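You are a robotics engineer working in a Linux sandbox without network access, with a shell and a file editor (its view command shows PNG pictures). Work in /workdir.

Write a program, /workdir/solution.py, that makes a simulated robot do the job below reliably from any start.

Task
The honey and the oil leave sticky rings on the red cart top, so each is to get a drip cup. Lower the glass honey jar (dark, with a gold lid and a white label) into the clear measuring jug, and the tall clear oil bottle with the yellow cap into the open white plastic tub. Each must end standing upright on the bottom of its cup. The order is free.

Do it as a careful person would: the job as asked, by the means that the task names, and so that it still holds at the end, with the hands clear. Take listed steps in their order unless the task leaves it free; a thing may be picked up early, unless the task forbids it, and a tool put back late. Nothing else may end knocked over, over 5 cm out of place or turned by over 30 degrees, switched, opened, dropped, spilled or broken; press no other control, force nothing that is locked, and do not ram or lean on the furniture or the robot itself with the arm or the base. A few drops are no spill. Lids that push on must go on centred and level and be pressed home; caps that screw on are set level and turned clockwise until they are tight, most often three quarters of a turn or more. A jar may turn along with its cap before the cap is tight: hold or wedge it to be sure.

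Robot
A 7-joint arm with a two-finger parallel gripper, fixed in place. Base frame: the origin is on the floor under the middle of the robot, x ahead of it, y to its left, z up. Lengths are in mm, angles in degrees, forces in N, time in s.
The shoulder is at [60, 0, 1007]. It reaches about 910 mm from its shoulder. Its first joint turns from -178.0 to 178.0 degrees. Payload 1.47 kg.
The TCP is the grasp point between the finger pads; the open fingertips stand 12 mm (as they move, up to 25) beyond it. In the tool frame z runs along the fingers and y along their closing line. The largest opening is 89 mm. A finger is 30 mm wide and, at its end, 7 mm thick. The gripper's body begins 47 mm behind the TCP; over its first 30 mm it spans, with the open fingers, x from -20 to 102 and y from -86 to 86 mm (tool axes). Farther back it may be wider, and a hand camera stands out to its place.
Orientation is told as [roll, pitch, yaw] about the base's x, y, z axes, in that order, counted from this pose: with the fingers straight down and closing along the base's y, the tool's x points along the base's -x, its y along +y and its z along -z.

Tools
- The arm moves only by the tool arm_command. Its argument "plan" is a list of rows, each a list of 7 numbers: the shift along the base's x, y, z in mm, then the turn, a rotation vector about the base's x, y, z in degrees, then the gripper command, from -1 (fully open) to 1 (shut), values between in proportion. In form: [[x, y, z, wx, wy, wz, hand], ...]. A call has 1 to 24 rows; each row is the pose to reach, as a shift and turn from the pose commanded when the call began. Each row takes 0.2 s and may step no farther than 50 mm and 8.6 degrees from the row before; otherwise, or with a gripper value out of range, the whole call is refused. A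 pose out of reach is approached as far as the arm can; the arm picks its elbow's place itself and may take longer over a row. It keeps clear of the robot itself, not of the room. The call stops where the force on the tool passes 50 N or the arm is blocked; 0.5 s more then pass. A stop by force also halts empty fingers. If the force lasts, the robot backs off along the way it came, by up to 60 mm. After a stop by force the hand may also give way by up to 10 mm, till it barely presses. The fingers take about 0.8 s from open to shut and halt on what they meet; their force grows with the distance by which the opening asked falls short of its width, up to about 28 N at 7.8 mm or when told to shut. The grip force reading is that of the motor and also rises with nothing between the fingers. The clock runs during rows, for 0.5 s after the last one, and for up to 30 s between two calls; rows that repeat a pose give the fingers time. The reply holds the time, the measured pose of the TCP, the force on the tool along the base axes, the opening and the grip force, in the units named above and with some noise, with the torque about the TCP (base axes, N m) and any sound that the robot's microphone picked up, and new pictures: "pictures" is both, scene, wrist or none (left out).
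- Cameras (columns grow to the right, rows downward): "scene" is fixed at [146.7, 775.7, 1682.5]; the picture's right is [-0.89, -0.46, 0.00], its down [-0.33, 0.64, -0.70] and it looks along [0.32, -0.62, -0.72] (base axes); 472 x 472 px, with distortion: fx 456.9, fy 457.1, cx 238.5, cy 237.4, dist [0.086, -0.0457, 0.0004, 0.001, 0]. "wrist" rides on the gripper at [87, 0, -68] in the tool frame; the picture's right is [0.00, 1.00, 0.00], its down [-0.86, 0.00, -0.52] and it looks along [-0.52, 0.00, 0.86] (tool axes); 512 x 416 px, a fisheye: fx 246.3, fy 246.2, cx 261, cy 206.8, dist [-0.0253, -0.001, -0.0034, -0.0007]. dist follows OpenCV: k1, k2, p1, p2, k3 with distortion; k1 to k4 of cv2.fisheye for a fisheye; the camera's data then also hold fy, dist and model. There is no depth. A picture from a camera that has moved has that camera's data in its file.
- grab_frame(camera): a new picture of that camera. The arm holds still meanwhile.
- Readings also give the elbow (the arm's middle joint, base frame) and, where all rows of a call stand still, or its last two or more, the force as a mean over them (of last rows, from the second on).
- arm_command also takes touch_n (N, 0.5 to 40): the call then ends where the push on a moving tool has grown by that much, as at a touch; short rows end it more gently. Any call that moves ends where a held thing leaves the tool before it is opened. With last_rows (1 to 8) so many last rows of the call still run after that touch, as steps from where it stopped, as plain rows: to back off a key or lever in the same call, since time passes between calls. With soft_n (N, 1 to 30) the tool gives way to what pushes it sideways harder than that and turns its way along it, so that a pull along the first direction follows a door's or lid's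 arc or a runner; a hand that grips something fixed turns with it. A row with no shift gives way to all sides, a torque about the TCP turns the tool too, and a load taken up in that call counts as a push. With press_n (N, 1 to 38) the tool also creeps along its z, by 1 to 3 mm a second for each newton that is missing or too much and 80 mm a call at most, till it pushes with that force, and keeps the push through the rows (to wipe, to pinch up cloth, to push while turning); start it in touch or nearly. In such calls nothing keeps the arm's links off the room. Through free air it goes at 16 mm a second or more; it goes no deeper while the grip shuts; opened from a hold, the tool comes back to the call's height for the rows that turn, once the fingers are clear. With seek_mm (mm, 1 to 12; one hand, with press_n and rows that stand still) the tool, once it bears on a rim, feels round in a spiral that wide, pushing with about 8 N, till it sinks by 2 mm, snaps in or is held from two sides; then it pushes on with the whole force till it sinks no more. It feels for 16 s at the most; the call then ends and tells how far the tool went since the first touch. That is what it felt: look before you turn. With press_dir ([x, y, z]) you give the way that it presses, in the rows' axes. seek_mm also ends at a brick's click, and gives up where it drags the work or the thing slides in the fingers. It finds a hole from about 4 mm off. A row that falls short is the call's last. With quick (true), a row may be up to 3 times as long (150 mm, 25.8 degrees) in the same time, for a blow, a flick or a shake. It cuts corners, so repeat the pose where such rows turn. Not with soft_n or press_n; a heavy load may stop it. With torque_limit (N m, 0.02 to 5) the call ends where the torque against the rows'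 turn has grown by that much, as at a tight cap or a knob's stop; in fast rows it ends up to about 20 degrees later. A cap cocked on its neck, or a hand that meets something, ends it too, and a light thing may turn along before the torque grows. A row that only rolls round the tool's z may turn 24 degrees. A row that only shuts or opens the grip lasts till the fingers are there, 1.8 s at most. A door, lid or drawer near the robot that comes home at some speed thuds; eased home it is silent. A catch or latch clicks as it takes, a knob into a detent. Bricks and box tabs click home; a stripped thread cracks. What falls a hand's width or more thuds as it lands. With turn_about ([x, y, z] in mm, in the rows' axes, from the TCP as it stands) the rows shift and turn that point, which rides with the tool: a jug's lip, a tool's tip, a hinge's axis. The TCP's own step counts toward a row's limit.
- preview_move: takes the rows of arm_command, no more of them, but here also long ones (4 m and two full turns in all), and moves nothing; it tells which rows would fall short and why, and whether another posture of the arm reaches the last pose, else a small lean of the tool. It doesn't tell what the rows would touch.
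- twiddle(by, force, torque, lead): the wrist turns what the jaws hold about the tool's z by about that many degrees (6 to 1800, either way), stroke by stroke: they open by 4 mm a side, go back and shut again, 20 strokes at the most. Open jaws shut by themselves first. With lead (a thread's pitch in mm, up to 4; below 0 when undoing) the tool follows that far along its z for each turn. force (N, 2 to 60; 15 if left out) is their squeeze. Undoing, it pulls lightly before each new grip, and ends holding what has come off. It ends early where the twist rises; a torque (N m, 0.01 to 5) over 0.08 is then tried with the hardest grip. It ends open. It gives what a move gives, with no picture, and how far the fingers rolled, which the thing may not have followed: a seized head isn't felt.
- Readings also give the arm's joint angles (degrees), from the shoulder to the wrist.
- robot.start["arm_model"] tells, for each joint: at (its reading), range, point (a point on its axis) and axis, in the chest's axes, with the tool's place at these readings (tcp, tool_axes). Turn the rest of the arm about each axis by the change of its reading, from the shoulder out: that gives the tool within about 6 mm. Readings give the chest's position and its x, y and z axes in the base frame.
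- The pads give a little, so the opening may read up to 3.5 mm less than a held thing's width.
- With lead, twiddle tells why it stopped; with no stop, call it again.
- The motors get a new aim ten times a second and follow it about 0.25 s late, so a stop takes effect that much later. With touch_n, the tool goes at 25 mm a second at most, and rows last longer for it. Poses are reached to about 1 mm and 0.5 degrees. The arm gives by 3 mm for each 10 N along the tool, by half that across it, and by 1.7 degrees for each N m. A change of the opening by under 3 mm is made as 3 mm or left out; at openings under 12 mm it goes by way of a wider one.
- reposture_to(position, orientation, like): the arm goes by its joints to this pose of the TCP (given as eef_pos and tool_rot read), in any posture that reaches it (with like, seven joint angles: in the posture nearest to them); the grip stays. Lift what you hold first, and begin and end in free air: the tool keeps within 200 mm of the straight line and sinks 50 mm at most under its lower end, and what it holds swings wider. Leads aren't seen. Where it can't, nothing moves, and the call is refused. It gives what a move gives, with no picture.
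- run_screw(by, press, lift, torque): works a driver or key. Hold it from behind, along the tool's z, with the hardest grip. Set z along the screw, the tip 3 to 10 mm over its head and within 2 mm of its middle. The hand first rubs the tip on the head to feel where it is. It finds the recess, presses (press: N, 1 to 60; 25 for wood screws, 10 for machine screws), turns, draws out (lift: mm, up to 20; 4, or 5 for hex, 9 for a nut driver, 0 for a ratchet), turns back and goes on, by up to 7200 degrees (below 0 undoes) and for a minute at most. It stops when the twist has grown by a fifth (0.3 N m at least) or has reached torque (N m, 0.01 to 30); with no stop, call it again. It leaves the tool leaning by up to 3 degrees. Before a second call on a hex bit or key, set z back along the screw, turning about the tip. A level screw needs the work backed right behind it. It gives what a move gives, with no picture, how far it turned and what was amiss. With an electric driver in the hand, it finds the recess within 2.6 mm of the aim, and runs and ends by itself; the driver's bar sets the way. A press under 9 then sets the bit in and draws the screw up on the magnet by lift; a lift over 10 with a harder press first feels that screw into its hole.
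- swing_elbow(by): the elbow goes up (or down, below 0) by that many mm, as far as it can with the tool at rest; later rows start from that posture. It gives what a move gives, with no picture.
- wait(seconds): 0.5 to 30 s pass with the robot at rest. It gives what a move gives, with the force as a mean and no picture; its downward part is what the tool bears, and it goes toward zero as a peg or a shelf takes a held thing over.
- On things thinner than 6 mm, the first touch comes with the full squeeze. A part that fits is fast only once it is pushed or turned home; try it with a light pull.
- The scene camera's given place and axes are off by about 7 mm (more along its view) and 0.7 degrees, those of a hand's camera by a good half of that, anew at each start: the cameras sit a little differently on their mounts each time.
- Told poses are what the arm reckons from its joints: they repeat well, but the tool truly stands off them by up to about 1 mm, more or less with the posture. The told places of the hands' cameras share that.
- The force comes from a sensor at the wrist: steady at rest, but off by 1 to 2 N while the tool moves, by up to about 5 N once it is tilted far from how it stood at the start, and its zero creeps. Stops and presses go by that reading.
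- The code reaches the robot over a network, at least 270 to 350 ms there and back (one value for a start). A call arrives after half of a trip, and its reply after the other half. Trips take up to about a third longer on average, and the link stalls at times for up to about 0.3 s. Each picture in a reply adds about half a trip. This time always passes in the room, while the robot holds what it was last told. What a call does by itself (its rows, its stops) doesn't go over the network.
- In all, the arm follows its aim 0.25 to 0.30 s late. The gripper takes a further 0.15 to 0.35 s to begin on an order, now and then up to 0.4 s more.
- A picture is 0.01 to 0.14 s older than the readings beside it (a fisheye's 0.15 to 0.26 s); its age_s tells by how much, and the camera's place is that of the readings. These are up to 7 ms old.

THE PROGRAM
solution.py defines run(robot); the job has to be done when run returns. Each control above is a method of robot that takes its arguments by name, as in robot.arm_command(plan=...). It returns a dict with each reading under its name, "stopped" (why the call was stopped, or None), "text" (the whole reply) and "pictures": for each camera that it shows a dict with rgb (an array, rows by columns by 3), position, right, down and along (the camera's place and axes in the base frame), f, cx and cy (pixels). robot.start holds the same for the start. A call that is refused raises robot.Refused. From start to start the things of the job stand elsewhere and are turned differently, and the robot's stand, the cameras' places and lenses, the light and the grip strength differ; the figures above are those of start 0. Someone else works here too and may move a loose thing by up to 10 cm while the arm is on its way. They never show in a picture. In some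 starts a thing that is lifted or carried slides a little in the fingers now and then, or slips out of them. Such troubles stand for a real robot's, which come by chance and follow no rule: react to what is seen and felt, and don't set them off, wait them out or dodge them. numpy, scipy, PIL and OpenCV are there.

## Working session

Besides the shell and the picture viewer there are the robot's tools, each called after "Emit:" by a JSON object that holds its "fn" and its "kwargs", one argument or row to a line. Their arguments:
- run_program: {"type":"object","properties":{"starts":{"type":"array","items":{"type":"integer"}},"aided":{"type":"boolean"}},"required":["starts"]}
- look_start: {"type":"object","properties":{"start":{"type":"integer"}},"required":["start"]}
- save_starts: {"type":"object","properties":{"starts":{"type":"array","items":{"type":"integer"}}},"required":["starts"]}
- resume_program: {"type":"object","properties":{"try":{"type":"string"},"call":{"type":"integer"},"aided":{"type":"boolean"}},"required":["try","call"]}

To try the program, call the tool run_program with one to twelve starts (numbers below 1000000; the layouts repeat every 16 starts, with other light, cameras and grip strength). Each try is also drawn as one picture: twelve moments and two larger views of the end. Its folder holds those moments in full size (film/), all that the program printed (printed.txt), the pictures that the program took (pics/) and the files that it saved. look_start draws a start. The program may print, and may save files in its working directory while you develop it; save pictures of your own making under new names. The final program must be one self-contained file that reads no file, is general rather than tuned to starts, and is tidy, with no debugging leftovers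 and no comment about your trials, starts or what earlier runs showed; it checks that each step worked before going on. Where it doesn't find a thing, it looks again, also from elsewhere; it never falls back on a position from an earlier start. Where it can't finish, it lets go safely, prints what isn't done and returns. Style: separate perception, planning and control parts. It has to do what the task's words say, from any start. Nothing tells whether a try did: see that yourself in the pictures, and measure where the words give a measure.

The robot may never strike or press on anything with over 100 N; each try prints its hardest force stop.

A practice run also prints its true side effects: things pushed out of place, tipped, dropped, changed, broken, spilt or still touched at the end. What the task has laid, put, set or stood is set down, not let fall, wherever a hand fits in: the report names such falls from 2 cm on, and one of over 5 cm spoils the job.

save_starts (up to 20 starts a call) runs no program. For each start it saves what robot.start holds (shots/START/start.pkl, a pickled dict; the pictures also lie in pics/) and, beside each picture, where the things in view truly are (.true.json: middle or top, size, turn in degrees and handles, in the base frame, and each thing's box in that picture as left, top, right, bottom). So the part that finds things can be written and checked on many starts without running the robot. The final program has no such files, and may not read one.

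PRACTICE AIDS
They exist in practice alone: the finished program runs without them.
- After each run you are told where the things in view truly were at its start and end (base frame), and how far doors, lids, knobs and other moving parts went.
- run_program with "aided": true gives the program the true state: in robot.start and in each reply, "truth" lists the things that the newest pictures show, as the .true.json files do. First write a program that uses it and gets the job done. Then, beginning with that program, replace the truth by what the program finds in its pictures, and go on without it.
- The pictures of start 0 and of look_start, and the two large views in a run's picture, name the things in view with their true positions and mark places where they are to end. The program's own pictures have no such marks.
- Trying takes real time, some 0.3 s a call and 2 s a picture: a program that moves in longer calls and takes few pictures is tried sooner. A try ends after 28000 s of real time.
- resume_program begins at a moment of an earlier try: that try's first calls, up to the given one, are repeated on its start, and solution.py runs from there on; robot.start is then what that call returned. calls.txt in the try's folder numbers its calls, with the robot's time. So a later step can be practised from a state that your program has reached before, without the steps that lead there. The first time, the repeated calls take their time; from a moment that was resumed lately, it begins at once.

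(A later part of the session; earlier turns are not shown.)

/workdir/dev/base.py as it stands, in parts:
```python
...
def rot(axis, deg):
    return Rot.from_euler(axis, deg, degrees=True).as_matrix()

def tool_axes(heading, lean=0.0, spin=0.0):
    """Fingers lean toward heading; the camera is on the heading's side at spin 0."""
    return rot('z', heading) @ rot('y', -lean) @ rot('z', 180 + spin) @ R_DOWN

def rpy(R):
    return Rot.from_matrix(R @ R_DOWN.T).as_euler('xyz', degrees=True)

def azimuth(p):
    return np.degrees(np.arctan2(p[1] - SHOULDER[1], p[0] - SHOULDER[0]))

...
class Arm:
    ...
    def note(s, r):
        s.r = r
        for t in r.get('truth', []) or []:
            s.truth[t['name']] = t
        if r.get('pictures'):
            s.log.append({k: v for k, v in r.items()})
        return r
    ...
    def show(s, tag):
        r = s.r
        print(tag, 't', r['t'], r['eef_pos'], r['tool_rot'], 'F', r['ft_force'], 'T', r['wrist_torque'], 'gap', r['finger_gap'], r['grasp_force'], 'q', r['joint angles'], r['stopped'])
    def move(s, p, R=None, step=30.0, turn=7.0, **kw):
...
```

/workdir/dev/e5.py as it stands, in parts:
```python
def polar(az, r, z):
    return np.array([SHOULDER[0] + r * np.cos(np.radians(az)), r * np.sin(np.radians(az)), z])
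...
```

Emit:
{"fn": "run_program", "kwargs": {
  "starts": [96,97,98,99,100,101,102,103],
  "aided": true
}}

```text
start 96: the program crashed; ended at 2 s after 2 calls; force stops 0; side effects: none; picture: runs/007_start96/film.png
truly, at the start (base frame, mm): honey jar middle [597.0, 50.0, 908.0], turned -99.0 degrees; measuring jug middle [405.0, 105.0, 932.0], turned 145.0 degrees; sunflower oil bottle middle [457.0, 594.0, 993.0], turned -123.0 degrees; water tub middle [400.0, 371.0, 910.0], turned -144.0 degrees
truly, at the end (base frame, mm): honey jar middle [597.0, 50.0, 908.0], turned -99.0 degrees; measuring jug middle [405.0, 105.0, 932.0], turned 145.0 degrees; sunflower oil bottle middle [457.0, 594.0, 993.0], turned -123.0 degrees; water tub middle [400.0, 371.0, 910.0], turned -144.0 degrees; lid middle [597.0, 50.0, 952.0], turned -99.0 degrees; ladle middle [694.0, 172.0, 1046.0], turned -95.0 degrees
in t 1.2 [348.3, 36.5, 1289.6] [0.0, 0.2, 0.0] F [-0.2, -0.2, 0.2] T [0.02, -0.03, 0.0] gap 88.7 0.0 q [63.6, -25.3, -31.7, 78.7, -15.3, 122.4, -153.9] None
Traceback (most recent call last):
  File "solution.py", line 72, in run
    a.note(robot.reposture_to(position=list(polar(azs[0], 290, 1270)), orientation=list(rpy(tool_axes(azs[0], 35))), like=[azs[0], -40, 0, 105, 0, 80, 0])); a.show('rep')
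           ~~~~~~~~~~~~~~~~~~^^^^^^^^^^^^^^^^^^^^^^^^^^^^^^^^^^^^^^^^^^^^^^^^^^^^^^^^^^^^^^^^^^^^^^^^^^^^^^^^^^^^^^^^^^^^^^^^^^^^^^^^^^^^^^^^^^^^^^^^^^^^^
Refused: it found no way there; nothing moved

start 97: the program crashed; ended at 2 s after 2 calls; force stops 0; side effects: none; picture: runs/007_start97/film.png
truly, at the start (base frame, mm): honey jar middle [517.0, 11.0, 908.0], turned 7.0 degrees; measuring jug middle [369.0, 85.0, 932.0], turned -151.0 degrees; sunflower oil bottle middle [355.0, 545.0, 993.0], turned 10.0 degrees; water tub middle [300.0, 352.0, 910.0], turned -41.0 degrees; yellow oil cap middle [355.0, 545.0, 1122.0], turned 10.0 degrees
truly, at the end (base frame, mm): honey jar middle [517.0, 11.0, 908.0], turned 7.0 degrees; measuring jug middle [369.0, 85.0, 932.0], turned -151.0 degrees; sunflower oil bottle middle [355.0, 545.0, 993.0], turned 10.0 degrees; water tub middle [300.0, 352.0, 910.0], turned -41.0 degrees; yellow oil cap middle [355.0, 545.0, 1122.0], turned 10.0 degrees
in t 1.0 [139.4, 278.9, 1289.7] [0.0, 0.0, 0.0] F [0.2, 0.2, 0.0] T [-0.03, 0.03, 0.0] gap 88.9 0.1 q [73.2, -19.1, 0.6, 79.8, 0.2, 119.4, -106.2] None
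Traceback (most recent call last):
  File "solution.py", line 72, in run
    a.note(robot.reposture_to(position=list(polar(azs[0], 290, 1270)), orientation=list(rpy(tool_axes(azs[0], 35))), like=[azs[0], -40, 0, 105, 0, 80, 0])); a.show('rep')
           ~~~~~~~~~~~~~~~~~~^^^^^^^^^^^^^^^^^^^^^^^^^^^^^^^^^^^^^^^^^^^^^^^^^^^^^^^^^^^^^^^^^^^^^^^^^^^^^^^^^^^^^^^^^^^^^^^^^^^^^^^^^^^^^^^^^^^^^^^^^^^^^
Refused: it found no way there; nothing moved

start 98: the program crashed; ended at 2 s after 2 calls; force stops 0; side effects: none; picture: runs/007_start98/film.png
truly, at the start (base frame, mm): honey jar middle [539.0, -127.0, 908.0], turned -61.0 degrees; measuring jug middle [428.0, 104.0, 932.0], turned 71.0 degrees; sunflower oil bottle middle [409.0, 492.0, 993.0], turned 164.0 degrees; water tub middle [194.0, 264.0, 910.0], turned -20.0 degrees; ladle middle [694.0, 102.0, 1046.0], turned -95.0 degrees; yellow oil cap middle [409.0, 492.0, 1122.0], turned 164.0 degrees; lid middle [539.0, -127.0, 952.0], turned -61.0 degrees; thermostat dial middle [666.0, 52.0, 933.0], turned to 0.0 degrees (shut 0.0, open 240.0); paper tray middle [566.0, 429.0, 981.0], turned -41.0 degrees; paper tray middle [566.0, 429.0, 979.0], turned -41.0 degrees; paper tray middle [566.0, 429.0, 977.0], turned -41.0 degrees; paper tray middle [566.0, 429.0, 975.0], turned -41.0 degrees; paper tray middle [566.0, 429.0, 973.0], turned -41.0 degrees
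truly, at the end (base frame, mm): honey jar middle [539.0, -127.0, 908.0], turned -61.0 degrees; measuring jug middle [428.0, 104.0, 932.0], turned 71.0 degrees; sunflower oil bottle middle [409.0, 492.0, 993.0], turned 164.0 degrees; water tub middle [194.0, 264.0, 910.0], turned -20.0 degrees; yellow oil cap middle [409.0, 492.0, 1122.0], turned 164.0 degrees; ladle middle [694.0, 102.0, 1046.0], turned -95.0 degrees
truly, parts that move: thermostat dial turns from 0 (shut) to 240 (open) degrees: 0 at the start, 0 to 0 on the way, 0 at the end
in t 1.4 [331.7, 101.3, 1289.9] [0.0, -0.1, 0.0] F [0.1, 0.0, -0.3] T [0.0, 0.02, 0.0] gap 88.8 0.0 q [74.5, -25.1, -30.4, 79.2, -14.7, 121.8, -141.4] None
Traceback (most recent call last):
  File "solution.py", line 72, in run
    a.note(robot.reposture_to(position=list(polar(azs[0], 290, 1270)), orientation=list(rpy(tool_axes(azs[0], 35))), like=[azs[0], -40, 0, 105, 0, 80, 0])); a.show('rep')
           ~~~~~~~~~~~~~~~~~~^^^^^^^^^^^^^^^^^^^^^^^^^^^^^^^^^^^^^^^^^^^^^^^^^^^^^^^^^^^^^^^^^^^^^^^^^^^^^^^^^^^^^^^^^^^^^^^^^^^^^^^^^^^^^^^^^^^^^^^^^^^^^
Refused: it found no way there; nothing moved

start 99: the program crashed; ended at 2 s after 2 calls; force stops 0; side effects: none; picture: runs/007_start99/film.png
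truly, at the start (base frame, mm): honey jar middle [698.0, -54.0, 908.0], turned -155.0 degrees; measuring jug middle [434.0, 176.0, 932.0], turned 119.0 degrees; sunflower oil bottle middle [439.0, 502.0, 993.0], turned 36.0 degrees; water tub middle [291.0, 335.0, 910.0], turned -6.0 degrees; ladle middle [730.0, 137.0, 1046.0], turned -95.0 degrees; yellow oil cap middle [439.0, 502.0, 1122.0], turned 36.0 degrees
truly, at the end (base frame, mm): honey jar middle [698.0, -54.0, 908.0], turned -155.0 degrees; measuring jug middle [434.0, 176.0, 932.0], turned 119.0 degrees; sunflower oil bottle middle [439.0, 502.0, 993.0], turned 36.0 degrees; water tub middle [291.0, 335.0, 910.0], turned -6.0 degrees
in t 1.1 [338.7, 79.9, 1289.8] [0.1, -0.2, 0.0] F [0.2, -0.2, -0.1] T [0.02, 0.04, 0.01] gap 88.7 0.1 q [98.6, -34.6, -38.1, 77.6, -26.5, 127.7, -131.3] None
Traceback (most recent call last):
  File "solution.py", line 72, in run
    a.note(robot.reposture_to(position=list(polar(azs[0], 290, 1270)), orientation=list(rpy(tool_axes(azs[0], 35))), like=[azs[0], -40, 0, 105, 0, 80, 0])); a.show('rep')
           ~~~~~~~~~~~~~~~~~~^^^^^^^^^^^^^^^^^^^^^^^^^^^^^^^^^^^^^^^^^^^^^^^^^^^^^^^^^^^^^^^^^^^^^^^^^^^^^^^^^^^^^^^^^^^^^^^^^^^^^^^^^^^^^^^^^^^^^^^^^^^^^
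Refused: it found no way there; nothing moved

start 100: the program crashed; ended at 2 s after 2 calls; force stops 0; side effects: none; picture: runs/007_start100/film.png
truly, at the start (base frame, mm): honey jar middle [753.0, -74.0, 908.0], turned 48.0 degrees; measuring jug middle [357.0, 171.0, 932.0], turned -131.0 degrees; sunflower oil bottle middle [409.0, 452.0, 993.0], turned -92.0 degrees; water tub middle [261.0, 347.0, 910.0], turned -165.0 degrees; yellow oil cap middle [409.0, 452.0, 1122.0], turned -92.0 degrees; paper tray middle [602.0, 465.0, 981.0], turned -41.0 degrees; paper tray middle [602.0, 465.0, 979.0], turned -41.0 degrees
truly, at the end (base frame, mm): honey jar middle [753.0, -74.0, 908.0], turned 48.0 degrees; measuring jug middle [357.0, 171.0, 932.0], turned -131.0 degrees; sunflower oil bottle middle [409.0, 452.0, 993.0], turned -92.0 degrees; water tub middle [261.0, 347.0, 910.0], turned -165.0 degrees; yellow oil cap middle [409.0, 452.0, 1122.0], turned -92.0 degrees
in t 1.6 [270.6, 199.1, 1289.8] [0.3, 0.0, 0.2] F [0.0, -0.2, -0.3] T [0.04, 0.01, -0.01] gap 88.7 0.2 q [43.7, -19.3, -0.4, 79.9, 0.1, 119.2, -136.7] None
Traceback (most recent call last):
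  File "solution.py", line 72, in run
    a.note(robot.reposture_to(position=list(polar(azs[0], 290, 1270)), orientation=list(rpy(tool_axes(azs[0], 35))), like=[azs[0], -40, 0, 105, 0, 80, 0])); a.show('rep')
           ~~~~~~~~~~~~~~~~~~^^^^^^^^^^^^^^^^^^^^^^^^^^^^^^^^^^^^^^^^^^^^^^^^^^^^^^^^^^^^^^^^^^^^^^^^^^^^^^^^^^^^^^^^^^^^^^^^^^^^^^^^^^^^^^^^^^^^^^^^^^^^^
Refused: it found no way there; nothing moved

start 101: the program crashed; ended at 2 s after 2 calls; force stops 0; side effects: none; picture: runs/007_start101/film.png
truly, at the start (base frame, mm): honey jar middle [552.0, 4.0, 908.0], turned -155.0 degrees; measuring jug middle [357.0, 121.0, 932.0], turned 169.0 degrees; sunflower oil bottle middle [355.0, 487.0, 993.0], turned 12.0 degrees; water tub middle [221.0, 292.0, 910.0], turned 74.0 degrees; ladle middle [659.0, 137.0, 1046.0], turned -95.0 degrees; lid middle [552.0, 4.0, 952.0], turned -155.0 degrees; yellow oil cap middle [355.0, 487.0, 1122.0], turned 12.0 degrees; thermostat dial middle [631.0, 87.0, 933.0], turned to 0.0 degrees (shut 0.0, open 240.0)
truly, at the end (base frame, mm): honey jar middle [552.0, 4.0, 908.0], turned -155.0 degrees; measuring jug middle [357.0, 121.0, 932.0], turned 169.0 degrees; sunflower oil bottle middle [355.0, 487.0, 993.0], turned 12.0 degrees; water tub middle [221.0, 292.0, 910.0], turned 74.0 degrees; lid middle [552.0, 4.0, 952.0], turned -155.0 degrees; ladle middle [659.0, 137.0, 1046.0], turned -95.0 degrees; yellow oil cap middle [355.0, 487.0, 1122.0], turned 12.0 degrees
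truly, parts that move: thermostat dial turns from 0 (shut) to 240 (open) degrees: 0 at the start, 0 to 0 on the way, 0 at the end
in t 1.2 [333.7, 96.0, 1290.1] [0.0, -0.1, 0.1] F [-0.1, 0.2, 0.0] T [-0.01, -0.01, -0.01] gap 88.7 0.1 q [85.6, -28.5, -34.9, 78.6, -19.3, 123.7, -137.1] None
Traceback (most recent call last):
  File "solution.py", line 72, in run
    a.note(robot.reposture_to(position=list(polar(azs[0], 290, 1270)), orientation=list(rpy(tool_axes(azs[0], 35))), like=[azs[0], -40, 0, 105, 0, 80, 0])); a.show('rep')
           ~~~~~~~~~~~~~~~~~~^^^^^^^^^^^^^^^^^^^^^^^^^^^^^^^^^^^^^^^^^^^^^^^^^^^^^^^^^^^^^^^^^^^^^^^^^^^^^^^^^^^^^^^^^^^^^^^^^^^^^^^^^^^^^^^^^^^^^^^^^^^^^
Refused: it found no way there; nothing moved

start 102: the program crashed; ended at 1 s after 2 calls; force stops 0; side effects: none; picture: runs/007_start102/film.png
truly, at the start (base frame, mm): honey jar middle [574.0, 89.0, 908.0], turned -3.0 degrees; measuring jug middle [414.0, 175.0, 932.0], turned 42.0 degrees; sunflower oil bottle middle [437.0, 526.0, 993.0], turned -146.0 degrees; water tub middle [283.0, 290.0, 910.0], turned -117.0 degrees; yellow oil cap middle [437.0, 526.0, 1122.0], turned -146.0 degrees
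truly, at the end (base frame, mm): honey jar middle [574.0, 89.0, 908.0], turned -3.0 degrees; measuring jug middle [414.0, 175.0, 932.0], turned 42.0 degrees; sunflower oil bottle middle [437.0, 526.0, 993.0], turned -146.0 degrees; water tub middle [283.0, 290.0, 910.0], turned -117.0 degrees; yellow oil cap middle [437.0, 526.0, 1122.0], turned -146.0 degrees
in t 0.9 [105.1, 286.2, 1289.5] [0.0, 0.0, 0.1] F [0.0, 0.1, -0.2] T [-0.01, 0.0, 0.0] gap 88.9 0.2 q [78.7, -19.2, 1.5, 79.8, 0.5, 119.4, -99.7] None
Traceback (most recent call last):
  File "solution.py", line 72, in run
    a.note(robot.reposture_to(position=list(polar(azs[0], 290, 1270)), orientation=list(rpy(tool_axes(azs[0], 35))), like=[azs[0], -40, 0, 105, 0, 80, 0])); a.show('rep')
           ~~~~~~~~~~~~~~~~~~^^^^^^^^^^^^^^^^^^^^^^^^^^^^^^^^^^^^^^^^^^^^^^^^^^^^^^^^^^^^^^^^^^^^^^^^^^^^^^^^^^^^^^^^^^^^^^^^^^^^^^^^^^^^^^^^^^^^^^^^^^^^^
Refused: it found no way there; nothing moved

start 103: the program crashed; ended at 2 s after 2 calls; force stops 0; side effects: none; picture: runs/007_start103/film.png
truly, at the start (base frame, mm): honey jar middle [548.0, -50.0, 908.0], turned -10.0 degrees; measuring jug middle [460.0, 204.0, 932.0], turned 115.0 degrees; sunflower oil bottle middle [445.0, 550.0, 993.0], turned -59.0 degrees; water tub middle [351.0, 391.0, 910.0], turned -4.0 degrees; lid middle [548.0, -50.0, 952.0], turned -10.0 degrees; yellow oil cap middle [445.0, 550.0, 1122.0], turned -59.0 degrees; ladle middle [730.0, 137.0, 1046.0], turned -95.0 degrees
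truly, at the end (base frame, mm): honey jar middle [548.0, -50.0, 908.0], turned -10.0 degrees; measuring jug middle [460.0, 204.0, 932.0], turned 115.0 degrees; sunflower oil bottle middle [445.0, 550.0, 993.0], turned -59.0 degrees; water tub middle [351.0, 391.0, 910.0], turned -4.0 degrees
in t 1.3 [313.2, 141.0, 1290.0] [0.1, -0.2, 0.1] F [0.0, 0.3, -0.1] T [-0.04, 0.01, 0.0] gap 88.8 0.0 q [71.7, -22.8, -25.0, 79.5, -11.1, 120.7, -137.4] None
Traceback (most recent call last):
  File "solution.py", line 72, in run
    a.note(robot.reposture_to(position=list(polar(azs[0], 290, 1270)), orientation=list(rpy(tool_axes(azs[0], 35))), like=[azs[0], -40, 0, 105, 0, 80, 0])); a.show('rep')
           ~~~~~~~~~~~~~~~~~~^^^^^^^^^^^^^^^^^^^^^^^^^^^^^^^^^^^^^^^^^^^^^^^^^^^^^^^^^^^^^^^^^^^^^^^^^^^^^^^^^^^^^^^^^^^^^^^^^^^^^^^^^^^^^^^^^^^^^^^^^^^^^
Refused: it found no way there; nothing moved
```

```bash
cd /workdir/dev; python3 - <<'EOF'
s=open('e5.py').read()
i=s.index("    a.note(robot.reposture_to"); j=s.index("\n",i)
s=s[:i]+"""    q7 = a.r['joint angles'][6]
    a.move(a.p, a.R @ rot('z', -q7), turn=8.4); a.show('roll')
    az = azimuth(a.p)
    a.move(polar(az, 290, 1290), tool_axes(az, 15), turn=8.4); a.show('nat')
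    try:
        a.note(robot.reposture_to(position=list(a.p), orientation=list(rpy(a.R)), like=[az, -35, 0, 100, 0, 100, 0])); a.show('rep')
    except robot.Refused as e:
        print('refused', e); a.note(robot.swing_elbow(by=150)); a.show('swing')"""+s[j:]
open('e5.py','w').write(s)
EOF
cat base.py e5.py > ../solution.py
```

```text
(no output)
```

Emit:
{"fn": "run_program", "kwargs": {
  "starts": [99],
  "aided": true
}}

```text
start 99: the program ran to its end; ended at 52 s after 36 calls; force stops 0; side effects: none; picture: runs/008_start99/film.png
truly, at the start (base frame, mm): honey jar middle [698.0, -54.0, 908.0], turned -155.0 degrees; measuring jug middle [434.0, 176.0, 932.0], turned 119.0 degrees; sunflower oil bottle middle [439.0, 502.0, 993.0], turned 36.0 degrees; water tub middle [291.0, 335.0, 910.0], turned -6.0 degrees; ladle middle [730.0, 137.0, 1046.0], turned -95.0 degrees; yellow oil cap middle [439.0, 502.0, 1122.0], turned 36.0 degrees
truly, at the end (base frame, mm): honey jar middle [698.0, -54.0, 908.0], turned -155.0 degrees; measuring jug middle [434.0, 176.0, 932.0], turned 119.0 degrees; sunflower oil bottle middle [439.0, 502.0, 993.0], turned 36.0 degrees; water tub middle [291.0, 335.0, 910.0], turned -6.0 degrees; yellow oil cap middle [439.0, 502.0, 1122.0], turned 36.0 degrees; paper tray middle [602.0, 465.0, 981.0], turned -41.0 degrees; paper tray middle [602.0, 465.0, 979.0], turned -41.0 degrees; paper tray middle [602.0, 465.0, 973.0], turned -41.0 degrees; paper tray middle [602.0, 465.0, 971.0], turned -41.0 degrees; paper tray pack middle [602.0, 465.0, 940.0], turned -41.0 degrees; white sugar lid middle [601.0, 623.0, 994.0], turned 66.0 degrees; black nozzle cap middle [665.0, 560.0, 1002.0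], turned 67.0 degrees; paper tray pack middle [602.0, 465.0, 887.0], turned -41.0 degrees; brown vanilla cap middle [713.0, 520.0, 1009.0], turned 68.0 degrees; sugar jar middle [601.0, 623.0, 928.0], turned 66.0 degrees; caramel sauce bottle middle [665.0, 560.0, 921.0], turned 67.0 degrees
truly, parts that move: griddle power switch turns from -14 (shut) to 14 (open) degrees: -14 at the start, -14 to -14 on the way, -14 at the end; thermostat dial turns from 0 (shut) to 240 (open) degrees: 0 at the start, 0 to 0 on the way, 0 at the end
] [0.1, -0.2, 0.0] F [0.2, -0.2, -0.1] T [0.02, 0.04, 0.01] gap 88.7 0.1 q [98.6, -34.6, -38.1, 77.6, -26.5, 127.7, -131.3] None
roll t 5.1 [338.4, 79.8, 1290.5] [0.1, 0.4, -131.3] F [-0.3, -0.3, 0.1] T [0.03, -0.03, 0.02] gap 88.7 0.0 q [58.7, -23.0, -25.0, 79.5, -11.0, 120.5, -19.0] None
nat t 7.0 [339.1, 80.1, 1289.7] [-0.3, 14.9, -163.8] F [0.2, -0.1, 0.0] T [0.01, 0.02, 0.02] gap 88.7 0.0 q [49.3, -35.3, -14.9, 94.8, -13.7, 104.7, 14.6] None
rep t 8.7 [339.3, 80.6, 1289.3] [-0.1, 15.0, -163.8] F [0.1, -0.1, 0.2] T [0.0, 0.03, 0.01] gap 88.7 0.1 q [15.7, -32.9, 0.1, 95.5, 0.3, 102.4, -0.3] None
survey t 10.9 [221.6, 239.6, 1270.3] [0.0, 34.8, -123.9] F [0.0, -0.5, 0.1] T [0.06, 0.0, 0.03] gap 88.7 0.2 q [32.6, -53.8, 7.8, 119.5, 16.1, 80.2, -14.9] None
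survey t 13.3 [298.8, 164.6, 1270.2] [0.0, 34.9, -145.3] F [0.4, 0.0, 0.1] T [0.0, 0.04, 0.04] gap 88.7 0.1 q [21.9, -52.9, 4.3, 120.0, 8.8, 78.2, -8.2] None
survey t 15.4 [342.5, 67.3, 1269.6] [-0.5, 35.0, -167.0] F [0.2, 0.2, 0.4] T [-0.05, 0.06, 0.0] gap 88.7 0.1 q [11.2, -52.6, 0.7, 120.4, 1.8, 77.3, -1.3] None
survey t 17.4 [347.3, -39.6, 1269.6] [0.0, 35.0, 172.4] F [0.4, -0.3, -0.2] T [0.01, 0.04, 0.03] gap 88.7 0.1 q [0.4, -52.8, -2.9, 120.3, -5.7, 77.6, 5.0] None
jar t 21.5 [612.1, -177.1, 1211.7] [0.3, 35.0, 162.2] F [0.1, -0.4, 0.2] T [0.06, 0.03, 0.03] gap 88.7 0.1 q [-1.9, -4.3, -15.0, 95.8, -2.2, 53.3, 1.5] None
jar t 24.4 [678.5, -53.2, 1208.5] [0.0, 35.0, 174.9] F [-0.1, -0.2, 0.3] T [0.02, 0.01, 0.03] gap 88.7 0.0 q [3.6, 4.1, -9.0, 86.9, 0.8, 54.0, -0.3] None
jar t 26.5 [634.2, 82.8, 1210.4] [0.1, 35.2, -171.6] F [0.1, -0.2, 0.4] T [0.03, 0.04, 0.02] gap 88.7 0.1 q [10.2, -4.3, -1.9, 96.3, -0.2, 52.8, 0.0] None
jug t 35.7 [439.5, 165.2, 1130.9] [-0.1, 0.0, 135.0] F [-0.1, -0.2, 0.1] T [0.02, -0.01, 0.0] gap 88.7 0.1 q [11.0, -11.5, 10.8, 102.0, 2.2, 89.3, 66.6] None
jug t 41.1 [440.4, 165.7, 1129.7] [0.3, 0.0, -84.5] F [0.1, -0.3, -0.4] T [0.04, 0.01, 0.01] gap 88.7 0.1 q [22.4, -11.4, 1.0, 102.4, 0.1, 88.7, -72.1] None
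tub t 46.2 [279.0, 319.3, 1200.0] [-0.1, 10.1, -124.6] F [0.1, 0.0, 0.1] T [0.0, 0.03, 0.01] gap 88.7 0.1 q [27.6, -23.0, 19.6, 102.0, 9.2, 89.8, -8.2] None
bot t 49.7 [375.1, 416.7, 1240.4] [0.4, 41.9, -126.8] F [0.0, -0.2, 0.7] T [-0.01, 0.03, 0.03] gap 88.7 0.1 q [26.8, -20.0, 20.9, 109.2, 12.5, 48.0, -8.7] None
bot t 51.5 [406.6, 459.7, 1181.2] [-0.3, 42.0, -127.2] F [0.5, -0.1, 0.3] T [0.0, 0.07, 0.05] gap 88.7 0.2 q [25.8, -10.6, 24.9, 110.7, 8.8, 37.1, -6.0] None
```

```bash
cd /workdir/dev; sed -i "s/        print(tag, 't'/        if r['stopped']: print(tag, 't'/" base.py; cat base.py e5.py > ../solution.py
```

```text
(no output)
```

Emit:
{"fn": "run_program", "kwargs": {
  "starts": [96,97,98,100,101,102,103,104],
  "aided": true
}}

```text
start 96: the program ran to its end; ended at 55 s after 36 calls; force stops 0; side effects: none; picture: runs/009_start96/film.png
truly, at the start (base frame, mm): honey jar middle [597.0, 50.0, 908.0], turned -99.0 degrees; measuring jug middle [405.0, 105.0, 932.0], turned 145.0 degrees; sunflower oil bottle middle [457.0, 594.0, 993.0], turned -123.0 degrees; water tub middle [400.0, 371.0, 910.0], turned -144.0 degrees
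truly, at the end (base frame, mm): honey jar middle [597.0, 50.0, 908.0], turned -99.0 degrees; measuring jug middle [405.0, 105.0, 932.0], turned 145.0 degrees; sunflower oil bottle middle [457.0, 594.0, 993.0], turned -123.0 degrees; water tub middle [400.0, 371.0, 910.0], turned -144.0 degrees; yellow oil cap middle [457.0, 594.0, 1122.0], turned -123.0 degrees; paper tray middle [566.0, 500.0, 981.0], turned -41.0 degrees; paper tray middle [566.0, 500.0, 979.0], turned -41.0 degrees; paper tray middle [566.0, 500.0, 973.0], turned -41.0 degrees; white sugar lid middle [566.0, 658.0, 994.0], turned 66.0 degrees; paper tray middle [566.0, 500.0, 971.0], turned -41.0 degrees; black nozzle cap middle [630.0, 596.0, 1002.0], turned 67.0 degrees; paper tray pack middle [566.0, 500.0, 940.0], turned -41.0 degrees; brown vanilla cap middle [677.0, 556.0, 1009.0], turned 68.0 degrees; sugar jar middle [566.0, 658.0, 928.0], turned 66.0 degrees; paper tray pack middle [566.0, 500.0, 887.0], turned -41.0 degrees; caramel sauce bottle middle [630.0, 596.0, 921.0], turned 67.0 degrees
truly, parts that move: thermostat dial turns from 0 (shut) to 240 (open) degrees: 0 at the start, 0 to 0 on the way, 0 at the end; griddle power switch turns from -14 (shut) to 14 (open) degrees: -14 at the start, -14 to -14 on the way, -14 at the end

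start 97: the program ran to its end; ended at 54 s after 36 calls; force stops 0; side effects: none; picture: runs/009_start97/film.png
truly, at the start (base frame, mm): honey jar middle [517.0, 11.0, 908.0], turned 7.0 degrees; measuring jug middle [369.0, 85.0, 932.0], turned -151.0 degrees; sunflower oil bottle middle [355.0, 545.0, 993.0], turned 10.0 degrees; water tub middle [300.0, 352.0, 910.0], turned -41.0 degrees; yellow oil cap middle [355.0, 545.0, 1122.0], turned 10.0 degrees
truly, at the end (base frame, mm): honey jar middle [517.0, 11.0, 908.0], turned 7.0 degrees; measuring jug middle [369.0, 85.0, 932.0], turned -151.0 degrees; sunflower oil bottle middle [355.0, 545.0, 993.0], turned 10.0 degrees; water tub middle [300.0, 352.0, 910.0], turned -41.0 degrees; yellow oil cap middle [355.0, 545.0, 1122.0], turned 10.0 degrees; paper tray middle [531.0, 465.0, 981.0], turned -41.0 degrees; paper tray middle [531.0, 465.0, 979.0], turned -41.0 degrees; paper tray middle [531.0, 465.0, 977.0], turned -41.0 degrees; paper tray middle [531.0, 465.0, 975.0], turned -41.0 degrees; paper tray middle [531.0, 465.0, 973.0], turned -41.0 degrees; paper tray middle [531.0, 465.0, 971.0], turned -41.0 degrees; white sugar lid middle [531.0, 623.0, 994.0], turned 66.0 degrees; paper tray pack middle [531.0, 465.0, 940.0], turned -41.0 degrees; black nozzle cap middle [595.0, 560.0, 1002.0], turned 67.0 degrees; sugar jar middle [531.0, 623.0, 928.0], turned 66.0 degrees; paper tray pack middle [531.0, 465.0, 887.0], turned -41.0 degrees
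truly, parts that move: thermostat dial turns from 0 (shut) to 240 (open) degrees: 0 at the start, 0 to 0 on the way, 0 at the end; griddle power switch turns from -14 (shut) to 14 (open) degrees: -14 at the start, -14 to -14 on the way, -14 at the end

start 98: the program ran to its end; ended at 51 s after 36 calls; force stops 0; side effects: none; picture: runs/009_start98/film.png
truly, at the start (base frame, mm): honey jar middle [539.0, -127.0, 908.0], turned -61.0 degrees; measuring jug middle [428.0, 104.0, 932.0], turned 71.0 degrees; sunflower oil bottle middle [409.0, 492.0, 993.0], turned 164.0 degrees; water tub middle [194.0, 264.0, 910.0], turned -20.0 degrees; ladle middle [694.0, 102.0, 1046.0], turned -95.0 degrees; yellow oil cap middle [409.0, 492.0, 1122.0], turned 164.0 degrees; lid middle [539.0, -127.0, 952.0], turned -61.0 degrees; thermostat dial middle [666.0, 52.0, 933.0], turned to 0.0 degrees (shut 0.0, open 240.0); paper tray middle [566.0, 429.0, 981.0], turned -41.0 degrees; paper tray middle [566.0, 429.0, 979.0], turned -41.0 degrees; paper tray middle [566.0, 429.0, 977.0], turned -41.0 degrees; paper tray middle [566.0, 429.0, 975.0], turned -41.0 degrees; paper tray middle [566.0, 429.0, 973.0], turned -41.0 degrees
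truly, at the end (base frame, mm): honey jar middle [539.0, -127.0, 908.0], turned -61.0 degrees; measuring jug middle [428.0, 104.0, 932.0], turned 71.0 degrees; sunflower oil bottle middle [409.0, 492.0, 993.0], turned 164.0 degrees; water tub middle [194.0, 264.0, 910.0], turned -20.0 degrees; yellow oil cap middle [409.0, 492.0, 1122.0], turned 164.0 degrees; paper tray middle [566.0, 429.0, 981.0], turned -41.0 degrees; paper tray middle [566.0, 429.0, 979.0], turned -41.0 degrees; paper tray middle [566.0, 429.0, 977.0], turned -41.0 degrees; paper tray middle [566.0, 429.0, 975.0], turned -41.0 degrees; paper tray middle [566.0, 429.0, 973.0], turned -41.0 degrees; paper tray middle [566.0, 429.0, 971.0], turned -41.0 degrees; white sugar lid middle [566.0, 588.0, 994.0], turned 66.0 degrees; paper tray pack middle [566.0, 429.0, 940.0], turned -41.0 degrees; black nozzle cap middle [630.0, 525.0, 1002.0], turned 67.0 degrees; brown vanilla cap middle [677.0, 485.0, 1009.0], turned 68.0 degrees; paper tray pack middle [566.0, 429.0, 887.0], turned -41.0 degrees
truly, parts that move: thermostat dial turns from 0 (shut) to 240 (open) degrees: 0 at the start, 0 to 0 on the way, 0 at the end; griddle power switch turns from -14 (shut) to 14 (open) degrees: -14 at the start, -14 to -14 on the way, -14 at the end

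start 100: the program ran to its end; ended at 55 s after 36 calls; force stops 0; side effects: none; picture: runs/009_start100/film.png
truly, at the start (base frame, mm): honey jar middle [753.0, -74.0, 908.0], turned 48.0 degrees; measuring jug middle [357.0, 171.0, 932.0], turned -131.0 degrees; sunflower oil bottle middle [409.0, 452.0, 993.0], turned -92.0 degrees; water tub middle [261.0, 347.0, 910.0], turned -165.0 degrees; yellow oil cap middle [409.0, 452.0, 1122.0], turned -92.0 degrees; paper tray middle [602.0, 465.0, 981.0], turned -41.0 degrees; paper tray middle [602.0, 465.0, 979.0], turned -41.0 degrees
truly, at the end (base frame, mm): honey jar middle [753.0, -74.0, 908.0], turned 48.0 degrees; measuring jug middle [357.0, 171.0, 932.0], turned -131.0 degrees; sunflower oil bottle middle [409.0, 452.0, 993.0], turned -92.0 degrees; water tub middle [261.0, 347.0, 910.0], turned -165.0 degrees; yellow oil cap middle [409.0, 452.0, 1122.0], turned -92.0 degrees; paper tray middle [602.0, 465.0, 981.0], turned -41.0 degrees; paper tray middle [602.0, 465.0, 979.0], turned -41.0 degrees; paper tray middle [602.0, 465.0, 975.0], turned -41.0 degrees; paper tray middle [602.0, 465.0, 973.0], turned -41.0 degrees; paper tray middle [602.0, 465.0, 971.0], turned -41.0 degrees; paper tray pack middle [602.0, 465.0, 940.0], turned -41.0 degrees; white sugar lid middle [601.0, 623.0, 994.0], turned 66.0 degrees; paper tray pack middle [602.0, 465.0, 887.0], turned -41.0 degrees; black nozzle cap middle [665.0, 560.0, 1002.0], turned 67.0 degrees; brown vanilla cap middle [713.0, 520.0, 1009.0], turned 68.0 degrees; sugar jar middle [601.0, 623.0, 928.0], turned 66.0 degrees
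truly, parts that move: griddle power switch turns from -14 (shut) to 14 (open) degrees: -14 at the start, -14 to -14 on the way, -14 at the end; thermostat dial turns from 0 (shut) to 240 (open) degrees: 0 at the start, 0 to 0 on the way, 0 at the end

start 101: the program ran to its end; ended at 51 s after 36 calls; force stops 0; side effects: none; picture: runs/009_start101/film.png
truly, at the start (base frame, mm): honey jar middle [552.0, 4.0, 908.0], turned -155.0 degrees; measuring jug middle [357.0, 121.0, 932.0], turned 169.0 degrees; sunflower oil bottle middle [355.0, 487.0, 993.0], turned 12.0 degrees; water tub middle [221.0, 292.0, 910.0], turned 74.0 degrees; ladle middle [659.0, 137.0, 1046.0], turned -95.0 degrees; lid middle [552.0, 4.0, 952.0], turned -155.0 degrees; yellow oil cap middle [355.0, 487.0, 1122.0], turned 12.0 degrees; thermostat dial middle [631.0, 87.0, 933.0], turned to 0.0 degrees (shut 0.0, open 240.0)
truly, at the end (base frame, mm): honey jar middle [552.0, 4.0, 908.0], turned -155.0 degrees; measuring jug middle [357.0, 121.0, 932.0], turned 169.0 degrees; sunflower oil bottle middle [355.0, 487.0, 993.0], turned 12.0 degrees; water tub middle [221.0, 292.0, 910.0], turned 74.0 degrees; yellow oil cap middle [355.0, 487.0, 1122.0], turned 12.0 degrees; paper tray middle [531.0, 465.0, 981.0], turned -41.0 degrees; paper tray middle [531.0, 465.0, 979.0], turned -41.0 degrees; paper tray middle [531.0, 465.0, 973.0], turned -41.0 degrees; paper tray middle [531.0, 465.0, 971.0], turned -41.0 degrees; paper tray pack middle [531.0, 465.0, 940.0], turned -41.0 degrees; white sugar lid middle [531.0, 623.0, 994.0], turned 66.0 degrees; black nozzle cap middle [595.0, 560.0, 1002.0], turned 67.0 degrees; paper tray pack middle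 [531.0, 465.0, 887.0], turned -41.0 degrees; brown vanilla cap middle [642.0, 520.0, 1009.0], turned 68.0 degrees; sugar jar middle [531.0, 623.0, 928.0], turned 66.0 degrees; caramel sauce bottle middle [595.0, 560.0, 921.0], turned 67.0 degrees
truly, parts that move: thermostat dial turns from 0 (shut) to 240 (open) degrees: 0 at the start, 0 to 0 on the way, 0 at the end; griddle power switch turns from -14 (shut) to 14 (open) degrees: -14 at the start, -14 to -14 on the way, -14 at the end

start 102: the program ran to its end; ended at 46 s after 36 calls; force stops 0; side effects: none; picture: runs/009_start102/film.png
truly, at the start (base frame, mm): honey jar middle [574.0, 89.0, 908.0], turned -3.0 degrees; measuring jug middle [414.0, 175.0, 932.0], turned 42.0 degrees; sunflower oil bottle middle [437.0, 526.0, 993.0], turned -146.0 degrees; water tub middle [283.0, 290.0, 910.0], turned -117.0 degrees; yellow oil cap middle [437.0, 526.0, 1122.0], turned -146.0 degrees
truly, at the end (base frame, mm): honey jar middle [574.0, 89.0, 908.0], turned -3.0 degrees; measuring jug middle [414.0, 175.0, 932.0], turned 42.0 degrees; sunflower oil bottle middle [437.0, 526.0, 993.0], turned -146.0 degrees; water tub middle [283.0, 290.0, 910.0], turned -117.0 degrees; yellow oil cap middle [437.0, 526.0, 1122.0], turned -146.0 degrees; paper tray middle [602.0, 465.0, 981.0], turned -41.0 degrees; paper tray middle [602.0, 465.0, 979.0], turned -41.0 degrees; paper tray middle [602.0, 465.0, 977.0], turned -41.0 degrees; paper tray middle [602.0, 465.0, 975.0], turned -41.0 degrees; paper tray middle [602.0, 465.0, 973.0], turned -41.0 degrees; paper tray middle [602.0, 465.0, 971.0], turned -41.0 degrees; white sugar lid middle [601.0, 623.0, 994.0],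 turned 66.0 degrees; paper tray pack middle [602.0, 465.0, 940.0], turned -41.0 degrees; black nozzle cap middle [665.0, 560.0, 1002.0], turned 67.0 degrees; paper tray pack middle [602.0, 465.0, 887.0], turned -41.0 degrees; brown vanilla cap middle [713.0, 520.0, 1009.0], turned 68.0 degrees
truly, parts that move: thermostat dial turns from 0 (shut) to 240 (open) degrees: 0 at the start, 0 to 0 on the way, 0 at the end; griddle power switch turns from -14 (shut) to 14 (open) degrees: -14 at the start, -14 to -14 on the way, -14 at the end

start 103: the program ran to its end; ended at 49 s after 36 calls; force stops 0; side effects: none; picture: runs/009_start103/film.png
truly, at the start (base frame, mm): honey jar middle [548.0, -50.0, 908.0], turned -10.0 degrees; measuring jug middle [460.0, 204.0, 932.0], turned 115.0 degrees; sunflower oil bottle middle [445.0, 550.0, 993.0], turned -59.0 degrees; water tub middle [351.0, 391.0, 910.0], turned -4.0 degrees; lid middle [548.0, -50.0, 952.0], turned -10.0 degrees; yellow oil cap middle [445.0, 550.0, 1122.0], turned -59.0 degrees; ladle middle [730.0, 137.0, 1046.0], turned -95.0 degrees
truly, at the end (base frame, mm): honey jar middle [548.0, -50.0, 908.0], turned -10.0 degrees; measuring jug middle [460.0, 204.0, 932.0], turned 115.0 degrees; sunflower oil bottle middle [445.0, 550.0, 993.0], turned -59.0 degrees; water tub middle [351.0, 391.0, 910.0], turned -4.0 degrees; yellow oil cap middle [445.0, 550.0, 1122.0], turned -59.0 degrees; paper tray middle [602.0, 465.0, 981.0], turned -41.0 degrees; paper tray middle [602.0, 465.0, 979.0], turned -41.0 degrees; paper tray middle [602.0, 465.0, 977.0], turned -41.0 degrees; paper tray middle [602.0, 465.0, 975.0], turned -41.0 degrees; paper tray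 middle [602.0, 465.0, 973.0], turned -41.0 degrees; paper tray middle [602.0, 465.0, 971.0], turned -41.0 degrees; white sugar lid middle [601.0, 623.0, 994.0], turned 66.0 degrees; paper tray pack middle [602.0, 465.0, 940.0], turned -41.0 degrees; black nozzle cap middle [665.0, 560.0, 1002.0], turned 67.0 degrees; brown vanilla cap middle [713.0, 520.0, 1009.0], turned 68.0 degrees; sugar jar middle [601.0, 623.0, 928.0], turned 66.0 degrees
truly, parts that move: thermostat dial turns from 0 (shut) to 240 (open) degrees: 0 at the start, 0 to 0 on the way, 0 at the end; griddle power switch turns from -14 (shut) to 14 (open) degrees: -14 at the start, -14 to -14 on the way, -14 at the end

start 104: the program ran to its end; ended at 52 s after 36 calls; force stops 0; side effects: none; picture: runs/009_start104/film.png
truly, at the start (base frame, mm): honey jar middle [601.0, -152.0, 908.0], turned -143.0 degrees; measuring jug middle [473.0, 110.0, 932.0], turned 41.0 degrees; sunflower oil bottle middle [384.0, 455.0, 993.0], turned 45.0 degrees; water tub middle [262.0, 313.0, 910.0], turned -95.0 degrees
truly, at the end (base frame, mm): honey jar middle [601.0, -152.0, 908.0], turned -143.0 degrees; measuring jug middle [473.0, 110.0, 932.0], turned 41.0 degrees; sunflower oil bottle middle [384.0, 455.0, 993.0], turned 45.0 degrees; water tub middle [262.0, 313.0, 910.0], turned -95.0 degrees; yellow oil cap middle [384.0, 455.0, 1122.0], turned 45.0 degrees; paper tray middle [566.0, 429.0, 981.0], turned -41.0 degrees; paper tray middle [566.0, 429.0, 979.0], turned -41.0 degrees; paper tray middle [566.0, 429.0, 977.0], turned -41.0 degrees; paper tray middle [566.0, 429.0, 973.0], turned -41.0 degrees; paper tray middle [566.0, 429.0, 971.0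], turned -41.0 degrees; paper tray pack middle [566.0, 429.0, 940.0], turned -41.0 degrees; white sugar lid middle [566.0, 588.0, 994.0], turned 66.0 degrees; black nozzle cap middle [630.0, 525.0, 1002.0], turned 67.0 degrees; paper tray pack middle [566.0, 429.0, 887.0], turned -41.0 degrees; brown vanilla cap middle [677.0, 485.0, 1009.0], turned 68.0 degrees; sugar jar middle [566.0, 588.0, 928.0], turned 66.0 degrees
truly, parts that move: griddle power switch turns from -14 (shut) to 14 (open) degrees: -14 at the start, -14 to -14 on the way, -14 at the end; thermostat dial turns from 0 (shut) to 240 (open) degrees: 0 at the start, 0 to 0 on the way, 0 at the end
```

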